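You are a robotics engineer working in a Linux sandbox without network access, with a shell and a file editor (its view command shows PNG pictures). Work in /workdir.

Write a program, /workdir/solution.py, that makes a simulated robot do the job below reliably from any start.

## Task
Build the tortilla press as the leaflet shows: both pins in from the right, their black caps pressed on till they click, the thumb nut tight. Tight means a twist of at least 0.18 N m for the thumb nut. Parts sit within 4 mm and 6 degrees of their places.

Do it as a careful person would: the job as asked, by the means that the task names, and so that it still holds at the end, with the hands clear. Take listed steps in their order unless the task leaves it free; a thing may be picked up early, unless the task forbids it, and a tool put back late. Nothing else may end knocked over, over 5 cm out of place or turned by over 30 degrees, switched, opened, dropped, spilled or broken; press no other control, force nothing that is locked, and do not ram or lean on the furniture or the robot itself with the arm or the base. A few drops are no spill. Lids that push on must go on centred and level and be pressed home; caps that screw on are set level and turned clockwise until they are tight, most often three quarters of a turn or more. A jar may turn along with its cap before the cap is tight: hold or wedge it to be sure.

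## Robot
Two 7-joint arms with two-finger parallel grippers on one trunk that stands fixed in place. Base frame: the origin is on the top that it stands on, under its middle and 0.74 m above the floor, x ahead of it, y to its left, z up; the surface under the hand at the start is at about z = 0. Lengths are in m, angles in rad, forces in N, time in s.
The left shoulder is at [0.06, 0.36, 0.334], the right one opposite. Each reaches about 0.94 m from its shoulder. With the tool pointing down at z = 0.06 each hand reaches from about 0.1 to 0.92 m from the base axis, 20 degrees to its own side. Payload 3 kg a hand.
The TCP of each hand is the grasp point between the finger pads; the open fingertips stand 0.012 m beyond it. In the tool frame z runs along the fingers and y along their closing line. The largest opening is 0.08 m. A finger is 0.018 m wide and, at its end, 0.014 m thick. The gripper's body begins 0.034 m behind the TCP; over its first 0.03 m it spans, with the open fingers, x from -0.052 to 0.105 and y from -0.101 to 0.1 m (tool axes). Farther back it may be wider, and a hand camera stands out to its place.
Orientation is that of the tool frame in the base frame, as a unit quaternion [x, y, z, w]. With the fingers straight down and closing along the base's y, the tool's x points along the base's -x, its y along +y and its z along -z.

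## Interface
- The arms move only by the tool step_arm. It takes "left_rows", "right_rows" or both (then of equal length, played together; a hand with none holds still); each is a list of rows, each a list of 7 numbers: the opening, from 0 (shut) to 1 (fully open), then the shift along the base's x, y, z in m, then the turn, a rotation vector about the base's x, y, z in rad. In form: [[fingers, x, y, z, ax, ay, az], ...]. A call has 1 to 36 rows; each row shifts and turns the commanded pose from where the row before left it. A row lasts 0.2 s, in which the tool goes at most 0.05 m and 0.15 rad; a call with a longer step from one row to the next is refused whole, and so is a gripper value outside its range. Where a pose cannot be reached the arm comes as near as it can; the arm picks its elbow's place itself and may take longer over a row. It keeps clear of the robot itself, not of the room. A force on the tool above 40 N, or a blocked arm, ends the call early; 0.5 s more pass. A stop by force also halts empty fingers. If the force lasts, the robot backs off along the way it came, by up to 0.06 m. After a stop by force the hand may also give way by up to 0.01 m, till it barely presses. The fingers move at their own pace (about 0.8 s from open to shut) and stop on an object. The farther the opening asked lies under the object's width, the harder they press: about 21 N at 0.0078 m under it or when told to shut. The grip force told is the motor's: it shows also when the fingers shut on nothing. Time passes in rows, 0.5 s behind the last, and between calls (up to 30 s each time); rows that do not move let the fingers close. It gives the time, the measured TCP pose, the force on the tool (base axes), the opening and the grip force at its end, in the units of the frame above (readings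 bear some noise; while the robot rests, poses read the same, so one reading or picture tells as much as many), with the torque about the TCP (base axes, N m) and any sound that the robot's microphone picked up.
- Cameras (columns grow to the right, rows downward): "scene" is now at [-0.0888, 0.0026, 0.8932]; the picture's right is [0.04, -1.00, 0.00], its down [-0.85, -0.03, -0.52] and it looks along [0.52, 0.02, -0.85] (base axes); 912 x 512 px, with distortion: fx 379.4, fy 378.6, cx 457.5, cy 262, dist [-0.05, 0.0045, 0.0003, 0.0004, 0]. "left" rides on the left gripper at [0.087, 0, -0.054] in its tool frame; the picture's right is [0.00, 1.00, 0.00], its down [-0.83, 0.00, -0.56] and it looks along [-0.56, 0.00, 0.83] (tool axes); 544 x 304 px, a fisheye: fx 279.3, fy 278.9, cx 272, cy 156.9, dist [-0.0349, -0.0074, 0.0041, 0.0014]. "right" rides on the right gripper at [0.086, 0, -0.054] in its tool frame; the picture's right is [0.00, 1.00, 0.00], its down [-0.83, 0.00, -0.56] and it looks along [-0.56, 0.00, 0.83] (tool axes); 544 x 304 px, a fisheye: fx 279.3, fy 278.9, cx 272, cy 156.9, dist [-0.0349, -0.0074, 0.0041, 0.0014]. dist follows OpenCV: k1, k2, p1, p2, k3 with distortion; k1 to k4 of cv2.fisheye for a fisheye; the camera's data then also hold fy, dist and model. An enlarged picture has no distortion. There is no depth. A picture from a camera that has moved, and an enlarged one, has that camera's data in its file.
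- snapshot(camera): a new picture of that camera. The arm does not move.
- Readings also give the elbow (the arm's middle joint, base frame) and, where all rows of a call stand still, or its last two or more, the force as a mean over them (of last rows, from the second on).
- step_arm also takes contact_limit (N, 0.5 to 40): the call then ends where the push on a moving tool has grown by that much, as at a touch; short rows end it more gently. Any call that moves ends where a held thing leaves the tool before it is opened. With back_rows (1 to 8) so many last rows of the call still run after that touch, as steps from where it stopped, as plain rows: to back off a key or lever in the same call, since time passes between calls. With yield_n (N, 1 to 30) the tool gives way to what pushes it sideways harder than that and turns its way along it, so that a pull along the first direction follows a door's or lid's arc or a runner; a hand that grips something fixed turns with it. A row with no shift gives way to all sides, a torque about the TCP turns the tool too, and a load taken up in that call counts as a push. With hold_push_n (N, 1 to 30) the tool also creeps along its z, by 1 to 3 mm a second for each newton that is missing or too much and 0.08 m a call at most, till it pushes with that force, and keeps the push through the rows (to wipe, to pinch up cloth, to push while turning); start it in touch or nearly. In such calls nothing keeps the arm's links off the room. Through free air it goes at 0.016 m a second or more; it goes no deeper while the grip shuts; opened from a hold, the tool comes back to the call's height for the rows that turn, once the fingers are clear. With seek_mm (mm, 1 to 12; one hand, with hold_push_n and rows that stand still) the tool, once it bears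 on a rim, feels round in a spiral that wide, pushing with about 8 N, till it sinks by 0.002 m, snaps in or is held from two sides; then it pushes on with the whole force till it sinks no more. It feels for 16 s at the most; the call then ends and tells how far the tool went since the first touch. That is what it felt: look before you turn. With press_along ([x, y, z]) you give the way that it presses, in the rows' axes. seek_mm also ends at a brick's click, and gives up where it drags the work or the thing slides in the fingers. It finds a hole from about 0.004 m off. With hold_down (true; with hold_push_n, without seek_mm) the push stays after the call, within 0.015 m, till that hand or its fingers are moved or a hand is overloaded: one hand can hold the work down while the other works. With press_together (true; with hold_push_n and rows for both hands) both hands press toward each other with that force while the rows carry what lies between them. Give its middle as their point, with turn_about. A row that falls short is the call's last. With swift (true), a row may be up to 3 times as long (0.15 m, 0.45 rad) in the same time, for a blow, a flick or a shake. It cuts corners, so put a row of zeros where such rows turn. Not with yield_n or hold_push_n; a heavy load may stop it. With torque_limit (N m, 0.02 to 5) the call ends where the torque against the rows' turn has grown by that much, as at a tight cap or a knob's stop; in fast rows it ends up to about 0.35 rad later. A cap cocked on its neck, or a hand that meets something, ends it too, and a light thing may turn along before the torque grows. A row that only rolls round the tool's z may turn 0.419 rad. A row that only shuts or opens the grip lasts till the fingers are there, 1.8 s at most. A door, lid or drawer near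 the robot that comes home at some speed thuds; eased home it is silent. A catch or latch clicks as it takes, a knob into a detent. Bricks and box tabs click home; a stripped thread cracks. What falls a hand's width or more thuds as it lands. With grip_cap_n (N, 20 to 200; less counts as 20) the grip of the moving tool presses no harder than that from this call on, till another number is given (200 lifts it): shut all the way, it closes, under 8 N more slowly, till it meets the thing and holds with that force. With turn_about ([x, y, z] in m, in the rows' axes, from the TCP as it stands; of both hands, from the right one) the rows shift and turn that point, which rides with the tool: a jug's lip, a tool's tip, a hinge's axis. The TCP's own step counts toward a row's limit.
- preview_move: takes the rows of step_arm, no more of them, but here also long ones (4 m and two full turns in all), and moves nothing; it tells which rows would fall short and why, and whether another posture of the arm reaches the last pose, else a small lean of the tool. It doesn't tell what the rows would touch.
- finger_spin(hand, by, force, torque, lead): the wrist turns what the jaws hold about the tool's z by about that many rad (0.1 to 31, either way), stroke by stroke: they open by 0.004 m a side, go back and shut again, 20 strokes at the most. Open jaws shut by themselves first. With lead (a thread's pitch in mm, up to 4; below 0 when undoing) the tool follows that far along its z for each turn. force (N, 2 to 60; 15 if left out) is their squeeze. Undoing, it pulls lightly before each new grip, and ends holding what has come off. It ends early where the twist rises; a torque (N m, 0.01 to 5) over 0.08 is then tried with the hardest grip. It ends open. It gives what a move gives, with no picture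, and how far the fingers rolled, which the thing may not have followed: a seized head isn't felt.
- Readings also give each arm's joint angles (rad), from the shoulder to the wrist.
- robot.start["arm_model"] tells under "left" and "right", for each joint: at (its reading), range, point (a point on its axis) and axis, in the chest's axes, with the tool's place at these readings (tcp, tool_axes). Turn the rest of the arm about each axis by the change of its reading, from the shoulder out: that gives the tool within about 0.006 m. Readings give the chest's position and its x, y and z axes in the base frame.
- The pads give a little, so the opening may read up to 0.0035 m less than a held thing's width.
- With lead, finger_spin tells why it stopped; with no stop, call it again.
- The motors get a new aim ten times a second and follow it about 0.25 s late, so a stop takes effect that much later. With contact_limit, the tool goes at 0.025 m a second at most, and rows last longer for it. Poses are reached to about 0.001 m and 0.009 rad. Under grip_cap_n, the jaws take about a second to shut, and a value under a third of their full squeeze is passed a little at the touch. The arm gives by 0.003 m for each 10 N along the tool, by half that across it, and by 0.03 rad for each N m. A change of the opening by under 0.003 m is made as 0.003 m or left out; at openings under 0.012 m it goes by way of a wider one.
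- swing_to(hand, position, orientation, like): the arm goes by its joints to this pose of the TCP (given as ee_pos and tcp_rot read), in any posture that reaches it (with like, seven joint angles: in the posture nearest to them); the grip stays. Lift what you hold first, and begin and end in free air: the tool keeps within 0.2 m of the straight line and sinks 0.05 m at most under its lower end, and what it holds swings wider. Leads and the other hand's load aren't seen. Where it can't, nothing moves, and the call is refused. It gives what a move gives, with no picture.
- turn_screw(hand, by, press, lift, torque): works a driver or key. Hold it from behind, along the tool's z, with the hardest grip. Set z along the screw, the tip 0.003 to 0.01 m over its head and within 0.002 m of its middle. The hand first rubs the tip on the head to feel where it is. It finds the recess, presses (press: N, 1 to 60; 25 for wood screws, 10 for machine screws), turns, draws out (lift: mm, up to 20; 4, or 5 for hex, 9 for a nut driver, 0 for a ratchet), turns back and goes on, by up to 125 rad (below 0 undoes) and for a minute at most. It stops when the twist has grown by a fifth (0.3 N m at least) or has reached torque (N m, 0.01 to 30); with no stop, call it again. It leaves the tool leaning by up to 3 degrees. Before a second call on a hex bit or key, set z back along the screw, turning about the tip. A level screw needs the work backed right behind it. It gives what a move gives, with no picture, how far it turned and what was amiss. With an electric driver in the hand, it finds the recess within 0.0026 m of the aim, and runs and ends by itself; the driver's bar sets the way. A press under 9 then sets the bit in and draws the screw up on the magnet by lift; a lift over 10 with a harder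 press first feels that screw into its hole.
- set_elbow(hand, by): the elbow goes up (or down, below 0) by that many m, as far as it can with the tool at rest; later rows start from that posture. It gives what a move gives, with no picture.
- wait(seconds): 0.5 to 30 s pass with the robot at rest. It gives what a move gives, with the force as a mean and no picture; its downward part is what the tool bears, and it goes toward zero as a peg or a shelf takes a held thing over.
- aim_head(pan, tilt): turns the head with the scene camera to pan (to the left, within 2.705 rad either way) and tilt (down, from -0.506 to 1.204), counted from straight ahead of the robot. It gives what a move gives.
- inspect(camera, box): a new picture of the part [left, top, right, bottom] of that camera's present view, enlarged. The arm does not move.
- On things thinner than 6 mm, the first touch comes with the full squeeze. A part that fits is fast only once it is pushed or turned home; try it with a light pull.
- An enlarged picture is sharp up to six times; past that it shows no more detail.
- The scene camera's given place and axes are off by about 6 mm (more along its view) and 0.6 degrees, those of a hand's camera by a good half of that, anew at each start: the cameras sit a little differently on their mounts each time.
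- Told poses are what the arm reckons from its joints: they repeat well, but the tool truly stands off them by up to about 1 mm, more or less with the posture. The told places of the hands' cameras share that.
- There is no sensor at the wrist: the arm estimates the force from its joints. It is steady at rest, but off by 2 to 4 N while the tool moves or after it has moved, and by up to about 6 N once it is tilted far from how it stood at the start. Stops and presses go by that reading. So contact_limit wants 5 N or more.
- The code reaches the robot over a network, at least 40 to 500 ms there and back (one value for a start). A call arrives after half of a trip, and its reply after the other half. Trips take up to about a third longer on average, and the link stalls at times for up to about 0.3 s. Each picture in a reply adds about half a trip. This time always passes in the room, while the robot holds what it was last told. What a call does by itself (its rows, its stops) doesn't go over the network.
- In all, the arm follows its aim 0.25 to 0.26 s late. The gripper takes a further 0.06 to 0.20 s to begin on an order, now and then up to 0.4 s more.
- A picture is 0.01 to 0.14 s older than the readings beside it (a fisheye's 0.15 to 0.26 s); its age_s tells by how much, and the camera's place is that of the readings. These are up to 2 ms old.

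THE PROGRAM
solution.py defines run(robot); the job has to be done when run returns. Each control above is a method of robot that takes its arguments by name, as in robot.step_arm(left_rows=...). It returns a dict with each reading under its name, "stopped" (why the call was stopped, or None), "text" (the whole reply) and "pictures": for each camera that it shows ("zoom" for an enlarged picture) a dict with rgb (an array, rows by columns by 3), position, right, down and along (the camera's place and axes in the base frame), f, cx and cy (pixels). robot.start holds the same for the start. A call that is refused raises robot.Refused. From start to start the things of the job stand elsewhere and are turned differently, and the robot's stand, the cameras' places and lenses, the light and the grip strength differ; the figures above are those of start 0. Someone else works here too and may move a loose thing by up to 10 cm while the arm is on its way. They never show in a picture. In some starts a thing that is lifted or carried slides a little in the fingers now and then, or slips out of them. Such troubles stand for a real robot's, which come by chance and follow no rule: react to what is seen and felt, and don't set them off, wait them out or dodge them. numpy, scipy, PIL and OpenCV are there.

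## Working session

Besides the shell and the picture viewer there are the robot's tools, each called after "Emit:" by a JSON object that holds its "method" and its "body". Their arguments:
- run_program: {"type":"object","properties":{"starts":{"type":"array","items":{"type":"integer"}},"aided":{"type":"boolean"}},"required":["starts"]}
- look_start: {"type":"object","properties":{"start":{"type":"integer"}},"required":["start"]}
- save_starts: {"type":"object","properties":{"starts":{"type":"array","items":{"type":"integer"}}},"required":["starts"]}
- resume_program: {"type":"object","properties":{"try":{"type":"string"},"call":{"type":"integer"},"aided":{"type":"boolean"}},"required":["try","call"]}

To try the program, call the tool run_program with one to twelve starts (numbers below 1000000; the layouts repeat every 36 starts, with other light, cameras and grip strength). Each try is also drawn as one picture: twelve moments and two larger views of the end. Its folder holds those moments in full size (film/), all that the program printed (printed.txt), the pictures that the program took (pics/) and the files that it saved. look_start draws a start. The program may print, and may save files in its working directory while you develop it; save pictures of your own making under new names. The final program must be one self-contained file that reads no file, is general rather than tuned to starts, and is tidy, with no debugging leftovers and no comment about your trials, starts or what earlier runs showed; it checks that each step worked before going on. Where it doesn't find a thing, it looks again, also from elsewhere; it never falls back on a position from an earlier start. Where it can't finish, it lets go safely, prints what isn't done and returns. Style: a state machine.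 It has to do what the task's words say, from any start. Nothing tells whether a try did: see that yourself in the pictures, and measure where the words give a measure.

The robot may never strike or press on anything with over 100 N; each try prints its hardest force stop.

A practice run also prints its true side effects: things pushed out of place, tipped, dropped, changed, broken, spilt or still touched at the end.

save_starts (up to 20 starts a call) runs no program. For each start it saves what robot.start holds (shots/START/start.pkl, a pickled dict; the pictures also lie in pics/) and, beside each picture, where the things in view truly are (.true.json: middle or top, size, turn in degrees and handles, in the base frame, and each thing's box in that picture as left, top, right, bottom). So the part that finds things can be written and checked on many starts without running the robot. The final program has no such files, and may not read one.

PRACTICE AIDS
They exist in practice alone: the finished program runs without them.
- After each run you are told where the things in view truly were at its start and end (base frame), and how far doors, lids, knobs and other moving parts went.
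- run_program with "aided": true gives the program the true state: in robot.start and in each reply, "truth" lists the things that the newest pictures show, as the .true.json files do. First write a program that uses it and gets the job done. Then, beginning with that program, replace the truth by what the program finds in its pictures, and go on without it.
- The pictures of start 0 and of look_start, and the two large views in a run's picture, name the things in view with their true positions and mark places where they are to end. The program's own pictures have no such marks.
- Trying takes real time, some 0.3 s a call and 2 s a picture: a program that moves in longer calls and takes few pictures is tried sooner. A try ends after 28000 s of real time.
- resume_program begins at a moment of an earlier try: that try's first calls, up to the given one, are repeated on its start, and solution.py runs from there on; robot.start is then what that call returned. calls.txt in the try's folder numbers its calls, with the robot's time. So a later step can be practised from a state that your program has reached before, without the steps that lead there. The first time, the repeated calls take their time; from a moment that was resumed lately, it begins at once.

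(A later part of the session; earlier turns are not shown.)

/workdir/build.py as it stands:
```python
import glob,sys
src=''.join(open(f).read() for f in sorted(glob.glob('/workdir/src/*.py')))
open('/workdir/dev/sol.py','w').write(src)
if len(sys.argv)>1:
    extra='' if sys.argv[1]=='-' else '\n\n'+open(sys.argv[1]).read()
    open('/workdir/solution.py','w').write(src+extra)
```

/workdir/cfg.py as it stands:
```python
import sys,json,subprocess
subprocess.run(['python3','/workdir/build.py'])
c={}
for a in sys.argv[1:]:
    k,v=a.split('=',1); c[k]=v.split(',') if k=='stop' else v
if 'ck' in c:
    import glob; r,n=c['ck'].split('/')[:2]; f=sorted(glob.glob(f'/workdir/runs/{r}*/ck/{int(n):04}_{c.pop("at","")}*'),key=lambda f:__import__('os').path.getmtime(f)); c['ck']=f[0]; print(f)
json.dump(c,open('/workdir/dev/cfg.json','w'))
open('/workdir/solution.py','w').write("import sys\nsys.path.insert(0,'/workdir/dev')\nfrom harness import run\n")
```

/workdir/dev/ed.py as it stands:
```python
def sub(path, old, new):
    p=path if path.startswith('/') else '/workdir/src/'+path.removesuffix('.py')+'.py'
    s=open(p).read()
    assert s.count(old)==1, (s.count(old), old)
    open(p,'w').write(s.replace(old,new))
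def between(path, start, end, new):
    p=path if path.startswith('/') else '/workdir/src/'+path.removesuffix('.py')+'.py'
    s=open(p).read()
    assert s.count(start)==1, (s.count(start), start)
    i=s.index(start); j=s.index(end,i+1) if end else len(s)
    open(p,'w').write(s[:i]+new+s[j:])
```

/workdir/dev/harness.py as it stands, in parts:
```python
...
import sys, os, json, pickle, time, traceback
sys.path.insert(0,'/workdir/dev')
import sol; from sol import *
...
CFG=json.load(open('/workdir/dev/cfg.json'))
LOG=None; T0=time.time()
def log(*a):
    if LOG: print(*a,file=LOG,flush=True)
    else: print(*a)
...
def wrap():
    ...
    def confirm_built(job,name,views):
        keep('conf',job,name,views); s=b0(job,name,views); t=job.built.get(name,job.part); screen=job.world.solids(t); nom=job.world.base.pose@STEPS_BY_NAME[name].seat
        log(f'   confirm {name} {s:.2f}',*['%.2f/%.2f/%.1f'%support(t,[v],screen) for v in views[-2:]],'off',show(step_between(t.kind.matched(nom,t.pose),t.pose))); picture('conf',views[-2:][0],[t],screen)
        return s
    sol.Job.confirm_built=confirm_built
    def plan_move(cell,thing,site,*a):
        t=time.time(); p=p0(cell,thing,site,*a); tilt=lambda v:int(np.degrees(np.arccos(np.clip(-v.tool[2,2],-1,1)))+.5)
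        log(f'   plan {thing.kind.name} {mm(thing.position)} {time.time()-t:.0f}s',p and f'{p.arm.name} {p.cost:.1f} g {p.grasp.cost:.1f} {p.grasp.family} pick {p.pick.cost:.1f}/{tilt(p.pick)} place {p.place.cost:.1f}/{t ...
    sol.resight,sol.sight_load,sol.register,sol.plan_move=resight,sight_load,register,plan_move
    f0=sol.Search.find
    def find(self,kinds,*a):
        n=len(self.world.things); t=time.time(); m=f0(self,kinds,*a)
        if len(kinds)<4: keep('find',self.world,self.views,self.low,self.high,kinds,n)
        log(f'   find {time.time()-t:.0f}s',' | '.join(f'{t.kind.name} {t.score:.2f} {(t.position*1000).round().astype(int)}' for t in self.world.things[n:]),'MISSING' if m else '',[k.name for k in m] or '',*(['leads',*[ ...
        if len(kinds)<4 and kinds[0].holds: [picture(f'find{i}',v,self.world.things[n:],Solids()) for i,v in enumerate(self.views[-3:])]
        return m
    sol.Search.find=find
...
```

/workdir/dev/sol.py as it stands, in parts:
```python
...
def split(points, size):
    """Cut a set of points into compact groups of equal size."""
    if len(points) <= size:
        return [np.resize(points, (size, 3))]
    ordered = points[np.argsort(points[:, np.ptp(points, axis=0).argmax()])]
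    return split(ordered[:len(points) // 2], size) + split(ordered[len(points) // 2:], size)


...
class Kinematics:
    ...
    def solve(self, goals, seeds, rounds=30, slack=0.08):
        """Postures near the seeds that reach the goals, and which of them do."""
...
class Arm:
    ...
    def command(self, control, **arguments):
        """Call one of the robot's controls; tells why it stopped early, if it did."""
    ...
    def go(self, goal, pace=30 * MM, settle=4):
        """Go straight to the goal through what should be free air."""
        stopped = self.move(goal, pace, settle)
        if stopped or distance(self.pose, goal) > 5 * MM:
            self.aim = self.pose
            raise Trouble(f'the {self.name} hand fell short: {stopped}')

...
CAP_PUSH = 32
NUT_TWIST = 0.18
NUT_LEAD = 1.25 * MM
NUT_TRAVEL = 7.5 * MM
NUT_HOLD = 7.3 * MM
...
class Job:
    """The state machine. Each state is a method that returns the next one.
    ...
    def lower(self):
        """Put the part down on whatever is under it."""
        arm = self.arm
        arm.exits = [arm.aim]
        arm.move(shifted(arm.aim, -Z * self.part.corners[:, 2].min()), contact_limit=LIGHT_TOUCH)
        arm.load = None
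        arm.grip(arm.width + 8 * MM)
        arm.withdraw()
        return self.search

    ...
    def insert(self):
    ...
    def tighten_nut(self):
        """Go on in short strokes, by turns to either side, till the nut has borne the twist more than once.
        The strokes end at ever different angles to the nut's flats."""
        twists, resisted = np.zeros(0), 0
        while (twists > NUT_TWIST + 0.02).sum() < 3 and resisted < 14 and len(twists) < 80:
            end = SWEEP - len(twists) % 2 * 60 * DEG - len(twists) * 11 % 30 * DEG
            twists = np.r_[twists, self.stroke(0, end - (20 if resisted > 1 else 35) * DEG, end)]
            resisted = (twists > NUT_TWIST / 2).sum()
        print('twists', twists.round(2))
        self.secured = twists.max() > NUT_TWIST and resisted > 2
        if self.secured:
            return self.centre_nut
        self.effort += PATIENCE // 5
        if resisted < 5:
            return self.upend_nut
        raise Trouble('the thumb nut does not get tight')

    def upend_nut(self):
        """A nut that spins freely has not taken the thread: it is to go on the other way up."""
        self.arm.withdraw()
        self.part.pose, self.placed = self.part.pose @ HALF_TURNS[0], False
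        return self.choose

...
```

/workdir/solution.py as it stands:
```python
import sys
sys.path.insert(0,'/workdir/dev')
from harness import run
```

```bash
cd /workdir && cat > /tmp/e1.py <<'EOF'
import sys; sys.path.insert(0,'/workdir/dev')
from ed import *
sub('90_job', """        print('twists', twists.round(2))
        self.secured = twists.max() > NUT_TWIST and resisted > 2
""", """        self.secured = resisted > 2 and (twists.max() > SURE_TWIST or self.spin_nut())
""")
sub('90_job', "while (twists > NUT_TWIST + 0.02).sum() < 3", "while (twists > SURE_TWIST).sum() < 3")
sub('90_job', "NUT_TWIST = 0.18\n", "NUT_TWIST = 0.18\nSURE_TWIST = NUT_TWIST + 0.025\n")
sub('90_job', """    def upend_nut(self):
""", """    def spin_nut(self):
        \"\"\"Let the wrist try the twist with its hardest grip; tells whether the nut bore it.\"\"\"
        arm = self.arm
        arm.go(self.wrench)
        stopped = arm.command('finger_spin', hand=arm.name, by=2, force=60, torque=SURE_TWIST)
        arm.aim = arm.pose
        return 'torque asked for' in str(stopped)

    def upend_nut(self):
""")
sub('90_job', """        arm = self.arm
        roll = arm.model.solve(self.wrench""", """        arm = self.arm
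        roll = arm.model.solve(self.wrench""")
EOF
python3 /tmp/e1.py && python3 - <<'EOF'
import re
p='/workdir/dev/harness.py'; s=open(p).read()
if 'st0=sol.Job.stroke' not in s:
    s=s.replace("    sol.resight,sol.sight_load,sol.register,sol.plan_move=", """    st0=sol.Job.stroke
    def stroke(job,*a):
        t=st0(job,*a); log(f'   TWIST {t:.2f}'); return t
    sol.Job.stroke=stroke
    sol.resight,sol.sight_load,sol.register,sol.plan_move=""")
    open(p,'w').write(s)
EOF
cat dev/tw.py; python3 build.py - && python3 -c "import solution; print('ok')" && wc solution.py
```

```text
import sys,glob,re,numpy as np
for pat in sys.argv[1:]:
  for r in sorted(glob.glob(f'/workdir/runs/{pat}*')):
    try: t=open(r+'/log.txt').read()
    except: continue
    G=re.findall(r' G(\d+)',t)
    for m in re.findall(r'twists \[([^\]]*)\]',t):
        a=np.array(m.split(),float); k=np.argmax(a>0.085)
        print(r.split('/')[-1],'G',G[-1],'n',len(a),' '.join('%d'%round(v*100) for v in a[max(k-1,0):][:30]))
ok
  2963  17852 148277 solution.py
```

Emit:
{"method": "run_program", "body": {"starts": [69,70]}}

```text
start 69: the program ran to its end; ended at 1069 s after 667 calls; force stops 0; side effects: none; picture: runs/044_start69/film.png
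truly, at the start (base frame, m): short post middle [0.587, -0.334, 0.029], turned -70.0 degrees; tall post middle [0.632, -0.194, 0.058], turned 91.0 degrees; short post middle [0.537, -0.347, 0.029], turned -71.0 degrees; tall post middle [0.631, -0.134, 0.058], turned 91.0 degrees; press plate middle [0.491, -0.227, 0.027], turned 91.0 degrees; dowel middle [0.444, 0.27, 0.024], turned -159.0 degrees; dowel middle [0.421, 0.333, 0.024], turned -65.0 degrees; pressure block middle [0.494, 0.254, 0.013], turned 87.0 degrees; press lever middle [0.561, 0.287, 0.038], turned 177.0 degrees; red grip middle [0.377, 0.324, 0.018], turned -50.0 degrees; long pin middle [0.68, 0.279, 0.022], turned 66.0 degrees; short pin middle [0.624, 0.25, 0.022], turned 82.0 degrees; thumb nut middle [0.349, 0.393, 0.006], turned 61.0 degrees; pin cap middle [0.689, -0.328, 0.015], turned 115.0 degrees; pin cap middle [0.709, -0.174, 0.015], turned -98.0 degrees; post board middle [0.552, -0.226, 0.013], turned 91.0 degrees
truly, at the end (base frame, m): short post middle [0.632, 0.092, 0.037], turned -90.0 degrees; tall post middle [0.432, 0.001, 0.064], turned 90.0 degrees; short post middle [0.632, -0.044, 0.037], turned -90.0 degrees; tall post middle [0.432, 0.048, 0.064], turned 90.0 degrees; press plate middle [0.555, 0.023, 0.053], turned 90.0 degrees; dowel middle [0.539, 0.061, 0.076], turned -169.0 degrees; dowel middle [0.539, -0.015, 0.076], turned -22.0 degrees; pressure block middle [0.539, 0.023, 0.081], turned -90.0 degrees; press lever middle [0.536, 0.025, 0.12], turned 89.0 degrees; red grip middle [0.638, 0.024, 0.125], turned 150.0 degrees; long pin middle [0.632, 0.024, 0.042], turned 84.0 degrees; short pin middle [0.432, 0.025, 0.099], turned 4.0 degrees; thumb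 nut middle [0.638, 0.024, 0.146], turned -86.0 degrees; pin cap middle [0.632, -0.067, 0.042], turned 0.0 degrees; pin cap middle [0.432, -0.02, 0.099], turned -180.0 degrees; pin board middle [0.55, 0.282, 0.012], turned 87.0 degrees
Trouble: the right hand fell short: stopped in row 4 (right hand): the held thing left the tool; the commanded pose is now the measured one

start 70: the program ran to its end; ended at 1360 s after 772 calls; force stops 0; side effects: none; picture: runs/044_start70/film.png
truly, at the start (base frame, m): short post middle [0.536, -0.371, 0.012], turned 86.0 degrees; tall post middle [0.578, -0.189, 0.058], turned 92.0 degrees; short post middle [0.546, -0.237, 0.03], turned -38.0 degrees; tall post middle [0.576, -0.129, 0.058], turned 92.0 degrees; press plate middle [0.43, -0.289, 0.027], turned -179.0 degrees; dowel middle [0.376, 0.355, 0.024], turned 75.0 degrees; dowel middle [0.335, 0.272, 0.024], turned 13.0 degrees; pressure block middle [0.435, 0.254, 0.013], turned 90.0 degrees; press lever middle [0.508, 0.25, 0.038], turned 172.0 degrees; red grip middle [0.269, 0.31, 0.015], turned -9.0 degrees; long pin middle [0.62, 0.288, 0.022], turned 79.0 degrees; short pin middle [0.565, 0.256, 0.022], turned 87.0 degrees; thumb nut middle [0.364, 0.407, 0.012], turned -158.0 degrees; pin cap middle [0.66, -0.326, 0.015], turned 63.0 degrees; pin cap middle [0.65, -0.209, 0.015], turned -21.0 degrees; post board middle [0.499, -0.222, 0.013], turned 92.0 degrees
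truly, at the end (base frame, m): short post middle [0.577, -0.059, 0.037], turned -94.0 degrees; tall post middle [0.381, -0.001, 0.064], turned 87.0 degrees; short post middle [0.586, 0.076, 0.037], turned -94.0 degrees; tall post middle [0.384, 0.046, 0.064], turned 86.0 degrees; press plate middle [0.504, 0.013, 0.053], turned 86.0 degrees; dowel middle [0.486, -0.024, 0.076], turned -97.0 degrees; dowel middle [0.491, 0.052, 0.076], turned -98.0 degrees; pressure block middle [0.489, 0.013, 0.081], turned -94.0 degrees; press lever middle [0.487, 0.016, 0.12], turned 86.0 degrees; red grip middle [0.59, 0.008, 0.125], turned -133.0 degrees; long pin middle [0.582, 0.008, 0.042], turned 81.0 degrees; short pin middle [0.383, 0.023, 0.099], turned 7.0 degrees; thumb nut middle [0.589, 0.008, 0.146], turned 43.0 degrees; pin cap middle [0.576, -0.082, 0.042], turned 176.0 degrees; pin cap middle [0.38, -0.022, 0.099], turned 176.0 degrees; pin board middle [0.49, 0.284, 0.012], turned 90.0 degrees
Trouble: the long pin does not go in
The press is not where it was
Trouble: the long pin does not go in
```

View /workdir/runs/044_start70/film.png

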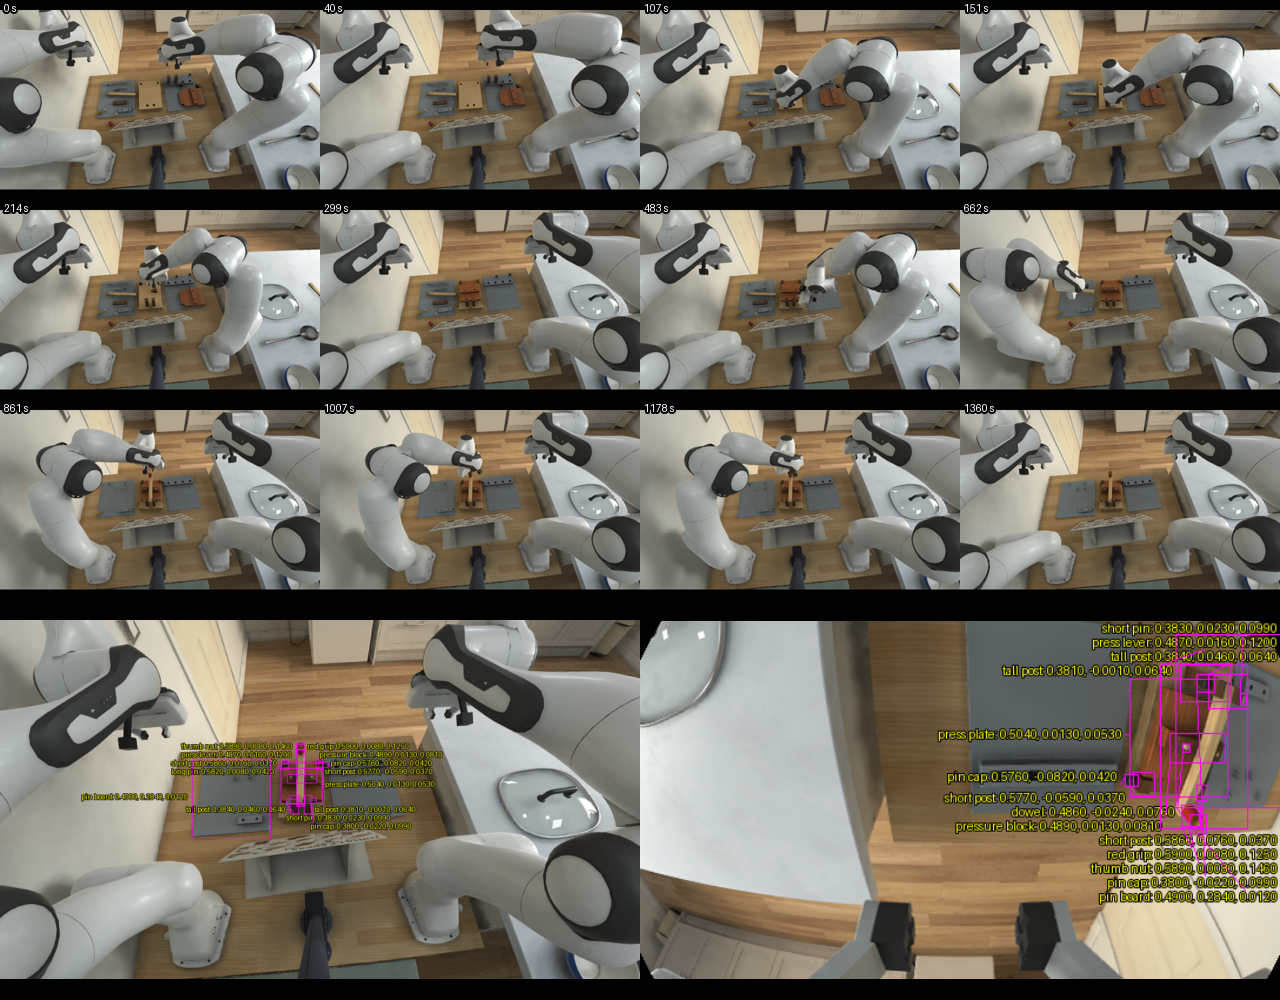

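```bash
cd /workdir && cat src/20_parts.py
```

```text
# ---------------------------------------------------------------- the kit

HALF_TURNS = [spin(axis, np.pi) for axis in (X, Y, Z)]
STEEPEST = 36 * DEG


class Kind:
    """What is known of one sort of thing.

    `tone` is its colour against that of the press base, `rests` the own directions that may
    point up, `twins` the turns that leave it the same (a `turned` thing may also spin round its z),
    `lookalikes` those that nearly do, and `holds` the faces by which the fingers may take it."""

    def __init__(self, name, shape, tone, rests=(Z,), turned=False, twins=(), lookalikes=(), holds=(),
                 step=None):
        self.name, self.shape, self.tone, self.rests, self.turned = name, shape, tone, rests, turned
        self.twins, self.lookalikes, self.holds = [np.eye(4), *twins], lookalikes, holds
        self.seats = {}
        self.corners = np.concatenate(shape.hulls)
        self.radius = np.linalg.norm(self.corners, axis=1).max()
        self.step = step or np.clip(0.055 * self.radius + 2 * MM, 2.5 * MM, 10 * MM)

    def resting(self, up, position, yaw):
        """The pose in which the thing rests on a level surface at that position."""
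        rotation = turn(Z * yaw) @ turn_onto(up, Z)
        return frame(position - Z * (self.corners @ up).min(), rotation)

    @cached_property
    def leans(self):
        """Own directions that may point up while the thing leans on something."""
        rests = np.array([twin[:3, :3] @ up for twin in [np.eye(4), *self.lookalikes] for up in self.rests])
        ups = np.array([turn(Z * roll * DEG) @ turn(Y * pitch * DEG) @ Z
                        for pitch in range(0, 181, 2) for roll in range(0, 1 if self.turned else 360, 3)])
        slopes = np.arccos(np.clip(ups @ rests.T, -1, 1)).min(1)
        chosen = list(self.rests)
        for up in ups[np.argsort(slopes, kind='stable')[:(slopes < STEEPEST).sum()]]:
            alike = np.concatenate([np.array(chosen) @ twin[:3, :3] for twin in self.twins])
            if np.abs((alike - up) @ self.corners.T).max(1).min() > 2 * self.step:
                chosen.append(up)
        return chosen[len(self.rests):]

    @cached_property
    def symmetries(self):
        spins = [spin(Z, angle * DEG) for angle in range(0, 360 if self.turned else 1, 15)]
        return np.array([twin @ each for twin in self.twins for each in spins])

    def levelled(self, pose):
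        """The same pose, but with the y of a turned thing level."""
        across = np.cross(Z, pose[:3, 2])
        if not self.turned or np.linalg.norm(across) < 1e-3:
            return pose
        return frame(pose[:3, 3], np.array([np.cross(unit(across), pose[:3, 2]), unit(across), pose[:3, 2]]).T)

    def matched(self, pose, near):
        """Of the poses in which the thing is the same as in this one, that which is nearest to another."""
        options = [pose @ twin for twin in self.twins]
        if self.turned:
            options = [frame(o[:3, 3], turn_onto(near[:3, 2], o[:3, 2]) @ near[:3, :3]) for o in options]
        return min(options, key=lambda option: np.linalg.norm(step_between(option, near)[3:]))

    def misfit(self, pose, wanted):
        """How far such a thing is from where it is wanted: distance and angle."""
        step = step_between(pose, self.matched(wanted, pose))
        return np.linalg.norm(step[:3]), np.linalg.norm(step[3:])


class Hold:
    """A pair of faces, `width` apart along the axis, with their middle and half size.
    The pads are best set at `aim`, and may be as far as `slide` from it. Given in mm.
    A `spare` hold is for when the others cannot be got at."""

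    def __init__(self, axis, width, middle, half, aim=None, slide=0 * Z, spare=False):
        self.axis, self.width, self.slide, self.spare = axis, width * MM, slide * MM, spare
        self.middle, self.half = np.array(middle) * MM, np.maximum(half, 0.6) * MM
        self.aim = self.middle if aim is None else np.array(aim) * MM

    def covers(self, points):
        return (np.abs(points - self.middle) <= self.half).all(1)


def base_shape():
    shape = Shape(4).box((-125, 125), (-85, 85), (0, 32))
    shape.spacing = 1
    for side in (-1, 1):
        shape.square_hole(np.array([102.3, 68 * side, 32]), 17).square_hole(np.array([-98, 23.5 * side, 32]), 17)
    return shape


def post_board_shape():
    shape = Shape(6).box((-165, 165), (-130, 130), (0, 6)).box((60, 100), (-115, 115), (6, 26))
    return shape.square_hole(np.array([80, -90, 26]), 18.8).square_hole(np.array([80, -30, 26]), 18.8)


def pin_board_shape():
    shape = Shape(6).box((-165, 165), (-140, 140), (0, 6)).box((-135, -105), (-115, -25), (6, 18))
    for x, y in ((130, 70), (130, -60), (75, 0), (75, -60)):
        shape.box((x - 8, x + 8), (y - 3, y + 3), (6, 18), drawn=False)
        for side in (-1, 1):
            shape.box((x + 4.6 * side, x + 8 * side), (y - 3, y + 3), (18, 23), drawn=False)
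    return shape.hole(np.array([-120, -45, 18]), Z, 11).hole(np.array([-120, -95, 18]), Z, 11)


def leaflet_shape():
    shape = Shape(10).box((-191, 0), (-210.5, 210.5), (0, 2))
    shape.include(Shape(10).box((-3, 0), (-210.5, 210.5), (0, 296)), (-2, 0, 5), turn(-30 * DEG * Y))
    for side in (-1, 1):
        shape.box((-185, -70), (136 * side, 144 * side), (2, 110), drawn=False)
        shape.box((-170, -120), (136 * side, 144 * side), (110, 200), drawn=False)
    return shape


def post_shape(depth, height, hole_height):
    shape = Shape(1.6).box((-13, 13), (-depth / 2, depth / 2), (-height / 2, height / 2))
    shape.box((-8, 8), (-8, 8), (-height / 2 - 18, -height / 2))
    for side in (-1, 1):
        shape.hole(np.array([0, side * depth / 2, hole_height - height / 2]), Y * side, 8.9)
    return shape


def tenon_holds(height):
    return [Hold(axis, 16, (0, 0, -height / 2 - 9), (8, 8, 9) * (1 - axis), (0, 0, -height / 2 - 14), 3 * Z, True)
            for axis in (X, Y)]


def plate_shape():
    shape = Shape(3).box((-90, 63.4), (-75, 75), (-10, 10)).box((63.4, 90), (-55, 55), (-10, 10))
    shape.box((-31.3, -1.3), (-70, 70), (10, 32))
    for side in (-1, 1):
        shape.hole(np.array([-16.3, 38 * side, 32]), Z, 10.6).hole(np.array([78, 55 * side, 0]), Y * side, 8.9)
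    return shape


def pin_shape(length):
    tip, head = -length / 2, length / 2 - 12
    return Shape(1.6).lathe([(2, tip - 0.7), (4, tip + 2.3), (4, head), (9, head), (9, head + 11), (8, head + 12)])


def block_shape():
    shape = Shape(2).box((-14, 14), (-55, 55), (-7, 7))
    for side, face in itertools.product((-1, 1), repeat=2):
        shape.hole(np.array([0, 38 * side, 7 * face]), Z * face, 11)
    return shape


def lever_shape():
    shape = Shape(4).box((-116.8, 116.8), (-11, 11), (-11, 11))
    shape.spacing = 1.5
    shape.lathe([(3.8, 11), (3.8, 51.3), (2.8, 52.3)], (102.7, 0))
    return shape.hole(np.array([-104.1, 11, 0]), Y, 8.9).hole(np.array([-104.1, -11, 0]), -Y, 8.9)


def tube_shape(profile, bore):
    """A tube whose ends are alike; the profile is that of its upper end."""
    shape = Shape(1.3).lathe([(radius, -height) for radius, height in profile[::-1]] + profile)
    return shape.hole(Z * profile[-1][1], Z, bore).hole(-Z * profile[-1][1], -Z, bore)


LIGHT_WOOD, SHADED_WOOD = (0, 0, -0.2), (0, -0.02, -0.45)
DARK_WOOD, RED_WOOD = (0.12, 0.06, -0.83), (0.24, -0.02, -0.6)
GREY, PAPER, STEEL = (-0.21, 0.3, -0.28), (-0.15, 0.24, -0.05), (-0.16, 0.26, -0.2)
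BLACK, RED, BRASS = (-0.16, 0.3, -0.98), (0.75, 0.2, -0.8), (0.09, -0.65, -0.7)
CENTRE = (0, 0, 0)
QUARTER_TURN = [spin(Z, np.pi / 2)]
BASE = Kind('base', base_shape(), None, step=4 * MM)
POST_BOARD = Kind('post board', post_board_shape(), GREY, lookalikes=HALF_TURNS[2:])
PIN_BOARD = Kind('pin board', pin_board_shape(), GREY, lookalikes=HALF_TURNS[2:])
LEAFLET = Kind('leaflet', leaflet_shape(), PAPER, step=6 * MM)
TALL_POST = Kind('tall post', post_shape(22, 82, 68), DARK_WOOD, (Z, X, Y), False, HALF_TURNS[2:], QUARTER_TURN,
                 [Hold(X, 26, CENTRE, (0, 11, 41), (0, 0, 24), 12 * Z),
                  Hold(Y, 22, CENTRE, (13, 0, 41), (0, 0, 24), 12 * Z),
                  Hold(X, 26, CENTRE, (0, 11, 41), (0, 0, -15), 18 * Z, True),
                  Hold(Y, 22, CENTRE, (13, 0, 41), (0, 0, -15), 18 * Z, True), *tenon_holds(82)])
SHORT_POST = Kind('short post', post_shape(24, 28, 10), DARK_WOOD, (Z, X, Y, -Z), False, HALF_TURNS[2:], QUARTER_TURN,
                  [Hold(X, 26, CENTRE, (0, 12, 14), slide=5 * Z), Hold(Y, 24, CENTRE, (13, 0, 14), slide=5 * Z),
                   Hold(Z, 46, (0, 0, -9), (7, 7, 0)), *tenon_holds(28)])
PLATE = Kind('plate', plate_shape(), RED_WOOD, step=6 * MM,
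             holds=[Hold(X, 30, (-16.3, 0, 21), (0, 70, 11), (-16.3, 0, 26)),
                    Hold(X, 30, (-16.3, 0, 21), (0, 70, 11), (-16.3, 0, 23), 36 * Y, True)])
LONG_PIN = Kind('long pin', pin_shape(186), STEEL, (X,), True, (), HALF_TURNS[:1],
                [Hold(Y, 8, CENTRE, (0, 0, 80), (0, 0, 15), 24 * Z), Hold(Y, 8, CENTRE, (0, 0, 90), slide=68 * Z, spare=True)])
SHORT_PIN = Kind('short pin', pin_shape(96), STEEL, (X,), True, (), HALF_TURNS[:1],
                 [Hold(Y, 8, CENTRE, (0, 0, 35), (0, 0, 12), 10 * Z),
                  Hold(Y, 8, CENTRE, (0, 0, 45), (0, 0, -22), 20 * Z, True), Hold(Y, 18, (0, 0, 42), (0, 0, 5), spare=True)])
CAP = Kind('cap', Shape(1).lathe([(8, -9), (9, -8), (9, 7), (7, 9)]).hole(-9 * Z, -Z, 10), BLACK,
           (Z, X, -Z), True, (), HALF_TURNS[:1], [Hold(Y, 18, CENTRE, (0, 0, 7), slide=3 * Z), Hold(Z, 18, CENTRE, (5, 5, 0))])
DOWEL = Kind('dowel', Shape(1).lathe([(3.8, -18), (5, -16.5), (5, 16.5), (3.8, 18)]), SHADED_WOOD, (Z, X), True,
             HALF_TURNS[:1], (), [Hold(Y, 10, CENTRE, (0, 0, 16.5), (0, 0, 9), 4 * Z), Hold(Z, 36, CENTRE, (3, 3, 0))])
BLOCK = Kind('block', block_shape(), DARK_WOOD, (Z, X), False, HALF_TURNS, (),
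             [Hold(X, 28, CENTRE, (0, 55, 7), slide=48 * Y), Hold(Z, 14, CENTRE, (14, 55, 0), slide=48 * Y, spare=True)])
LEVER = Kind('lever', lever_shape(), LIGHT_WOOD, (Z,), False, (),
             [end @ spin(X, roll * np.pi / 2) for end in (np.eye(4), HALF_TURNS[2]) for roll in (0, 1, -1)][1:],
             [Hold(Y, 22, CENTRE, (116, 0, 11), (10, 0, 0), 60 * X),
              Hold(Z, 22, CENTRE, (90, 11, 0), (10, 0, 0), 60 * X, True)], 6 * MM)
GRIP = Kind('red grip', tube_shape([(13, 14), (12, 15)], 9.3), RED, (Z, X), True, HALF_TURNS[:1], (),
            [Hold(Y, 26, CENTRE, (0, 0, 15), (0, 0, 2), 7 * Z), Hold(Z, 30, CENTRE, (9, 9, 0))])
NUT = Kind('thumb nut', tube_shape([(13.8, 6)], 8.7), BRASS, (Z, X), True, (), (),
           [Hold(Y, 27.6, CENTRE, (3, 0, 6)), Hold(Z, 12, CENTRE, (12, 12, 0), spare=True)])


def placed(x, y, z, rotation=None):
    return frame(np.array([x, y, z]) * MM, rotation)


HEAD_LEFT = turn(-np.pi / 2 * X)
POST_BOARD.seats = {kind: [placed(80, y, z) for y in (90, 30, -30, -90)] for kind, z in ((TALL_POST, 67), (SHORT_POST, 40))}
PIN_BOARD.seats = {LONG_PIN: [placed(130, 4, 22, HEAD_LEFT)], SHORT_PIN: [placed(75, -28, 22, HEAD_LEFT)],
                   DOWEL: [placed(-120, y, 24) for y in (-45, -95)]}

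Step = namedtuple('Step', 'name kind seat way run short anchor')


def step(name, kind, seat, way, run, short=0, anchor=None):
    """One part of the leaflet: its seat on the base, and the way and length (mm) of its going in.
    The fingers let go of it `short` of its seat. `anchor` names the part that it goes into or onto."""
    return Step(name, kind, seat, way, run * MM, short * MM, anchor)


STEPS = [
    step('left tall post', TALL_POST, placed(-98, 23.5, 73), -Z, 18),
    step('right tall post', TALL_POST, placed(-98, -23.5, 73), -Z, 18),
    step('left short post', SHORT_POST, placed(102.3, 68, 46), -Z, 18),
    step('right short post', SHORT_POST, placed(102.3, -68, 46), -Z, 18),
    step('plate', PLATE, placed(24.3, 0, 42), -Z, 28, 3.5),
    step('long pin', LONG_PIN, placed(102.3, -1, 42, HEAD_LEFT), -Y, 174, 90, 'left short post'),
    step('cap of the long pin', CAP, placed(102.3, -91, 42, HEAD_LEFT.T), Y, 13, 0, 'long pin'),
    step('left dowel', DOWEL, placed(8, 38, 74), -Z, 18, 0, 'plate'),
    step('right dowel', DOWEL, placed(8, -38, 74), -Z, 18, 0, 'plate'),
    step('pressure block', BLOCK, placed(8, 0, 81), -Z, 18, 0, 'plate'),
    step('lever', LEVER, placed(6.1, 0, 99), -Z, 26),
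    step('short pin', SHORT_PIN, placed(-98, -1.5, 99.5, HEAD_LEFT), -Y, 84, 37, 'left tall post'),
    step('cap of the short pin', CAP, placed(-98, -46.5, 99.5, HEAD_LEFT.T), Y, 13, 0, 'short pin'),
    step('red grip', GRIP, placed(108.8, 0, 125), -Z, 41, 0, 'lever'),
    step('thumb nut', NUT, placed(108.8, 0, 146), -Z, 11, 8.5, 'red grip'),
]
STEPS_BY_NAME = {step.name: step for step in STEPS}
```

```bash
cd /workdir && ls runs/044_start70 && head -c 1500 runs/044_start70/calls.txt && echo && grep -n -i "stop\|force" runs/044_start70/calls.txt | cut -c1-220 | head -40
```

```text
calls.txt
film
film.png
pics
printed.txt
solution.py
1 1.7 s swing_to
2 3.2 s wait
3 5.1 s swing_to
4 6.6 s wait
5 6.9 s inspect
6 7.2 s inspect
7 7.6 s inspect
8 7.9 s inspect
9 8.2 s inspect
10 8.6 s inspect
11 8.9 s inspect
12 9.3 s inspect
13 9.7 s inspect
14 18.0 s swing_to
15 19.5 s wait
16 19.8 s inspect
17 21.4 s inspect
18 21.7 s inspect
19 22.1 s inspect
20 22.4 s inspect
21 22.7 s inspect
22 23.0 s inspect
23 26.8 s swing_to
24 28.3 s wait
25 28.6 s inspect
26 29.8 s inspect
27 30.1 s inspect
28 30.5 s inspect
29 30.8 s inspect
30 31.1 s inspect
31 31.5 s inspect
32 34.0 s swing_to
33 35.5 s wait
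34 38.0 s swing_to
35 39.6 s wait
36 39.9 s inspect
37 41.4 s inspect
38 41.8 s inspect
39 42.1 s inspect
40 42.4 s inspect
41 42.7 s inspect
42 43.1 s inspect
43 46.9 s swing_to
44 48.4 s wait
45 48.6 s inspect
46 49.7 s inspect
47 50.0 s inspect
48 50.4 s inspect
49 50.7 s inspect
50 51.1 s inspect
51 51.4 s inspect
52 53.6 s swing_to
53 55.1 s wait
54 86.6 s step_arm
55 89.0 s swing_to
56 90.5 s wait
57 90.8 s inspect
58 92.7 s step_arm
59 92.9 s inspect
60 95.7 s step_arm
61 97.1 s step_arm
62 99.2 s step_arm
63 99.4 s inspect
64 102.1 s swing_to
65 103.7 s wait
66 103.9 s inspect
67 104.3 s inspect
68 107.2 s step_arm
69 107.4 s inspect
70 108.4 s inspect
71 110.8 s step_arm
72 111.9 s step_arm
73 114.0 s step_arm
74 114.3 s inspect
75 114.6 s inspect
76 116.5 s step_arm
77 120.3 s swing_to
78 121.8 s wait
79 122.0 s inspect
80 124.0 s step_arm
81 124.2 s inspect
82 127.1 s step_arm
83 128.5 s step_arm
84 130.6 s step_a
```

```bash
cd /workdir && for f in runs/0[2-4]*/log.txt; do awk -v f=$f '/^== /{st=$0} /held thing left/{split(f,a,"/"); s=st; sub(/ real.*/,"",s); print a[2], s}' $f; done | sort | uniq | head -70
```

```text
026_start2 
029_start14 == #105 grasp [left short post]
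032_start27 == #279 carry [plate]
034_start14 == #59 grasp [left tall post]
034_start27 == #358 carry [pressure block]
034_start8 == #157 carry [right short post]
035_start8 == #65 grasp [left tall post]
039_start41 == #476 carry [thumb nut]
039_start48 == #134 grasp [left short post]
039_start48 == #488 carry [red grip]
039_start48 == #503 grasp [red grip]
042_start26 == #178 carry [plate]
042_start26 == #388 grasp [lever]
```

```bash
cd /workdir && python3 - <<'EOF'
p='/workdir/dev/harness.py'; s=open(p).read()
s=s.replace("LOG=None; T0=time.time()", "ME=os.getcwd().split('start')[-1]+'.'; CFG.update({k[len(ME):]:v for k,v in CFG.items() if k.startswith(ME)})\nLOG=None; T0=time.time()")
open(p,'w').write(s)
EOF
python3 cfg.py keep=1 maxt=14 "73.drop=carry:5,11" "74.drop=line_up:5,11" "75.drop=carry:4,10" "76.drop=line_up:9,10" "77.drop=line_up:6,12,13" && cat dev/cfg.json && rm -rf runs/0[0-2]*/pics runs/0[0-2]*/fits && df -h . | tail -1
```

```text
{"keep": "1", "maxt": "14", "73.drop": "carry:5,11", "74.drop": "line_up:5,11", "75.drop": "carry:4,10", "76.drop": "line_up:9,10", "77.drop": "line_up:6,12,13"}/dev/vda        252G   22G   60G  27% /
```

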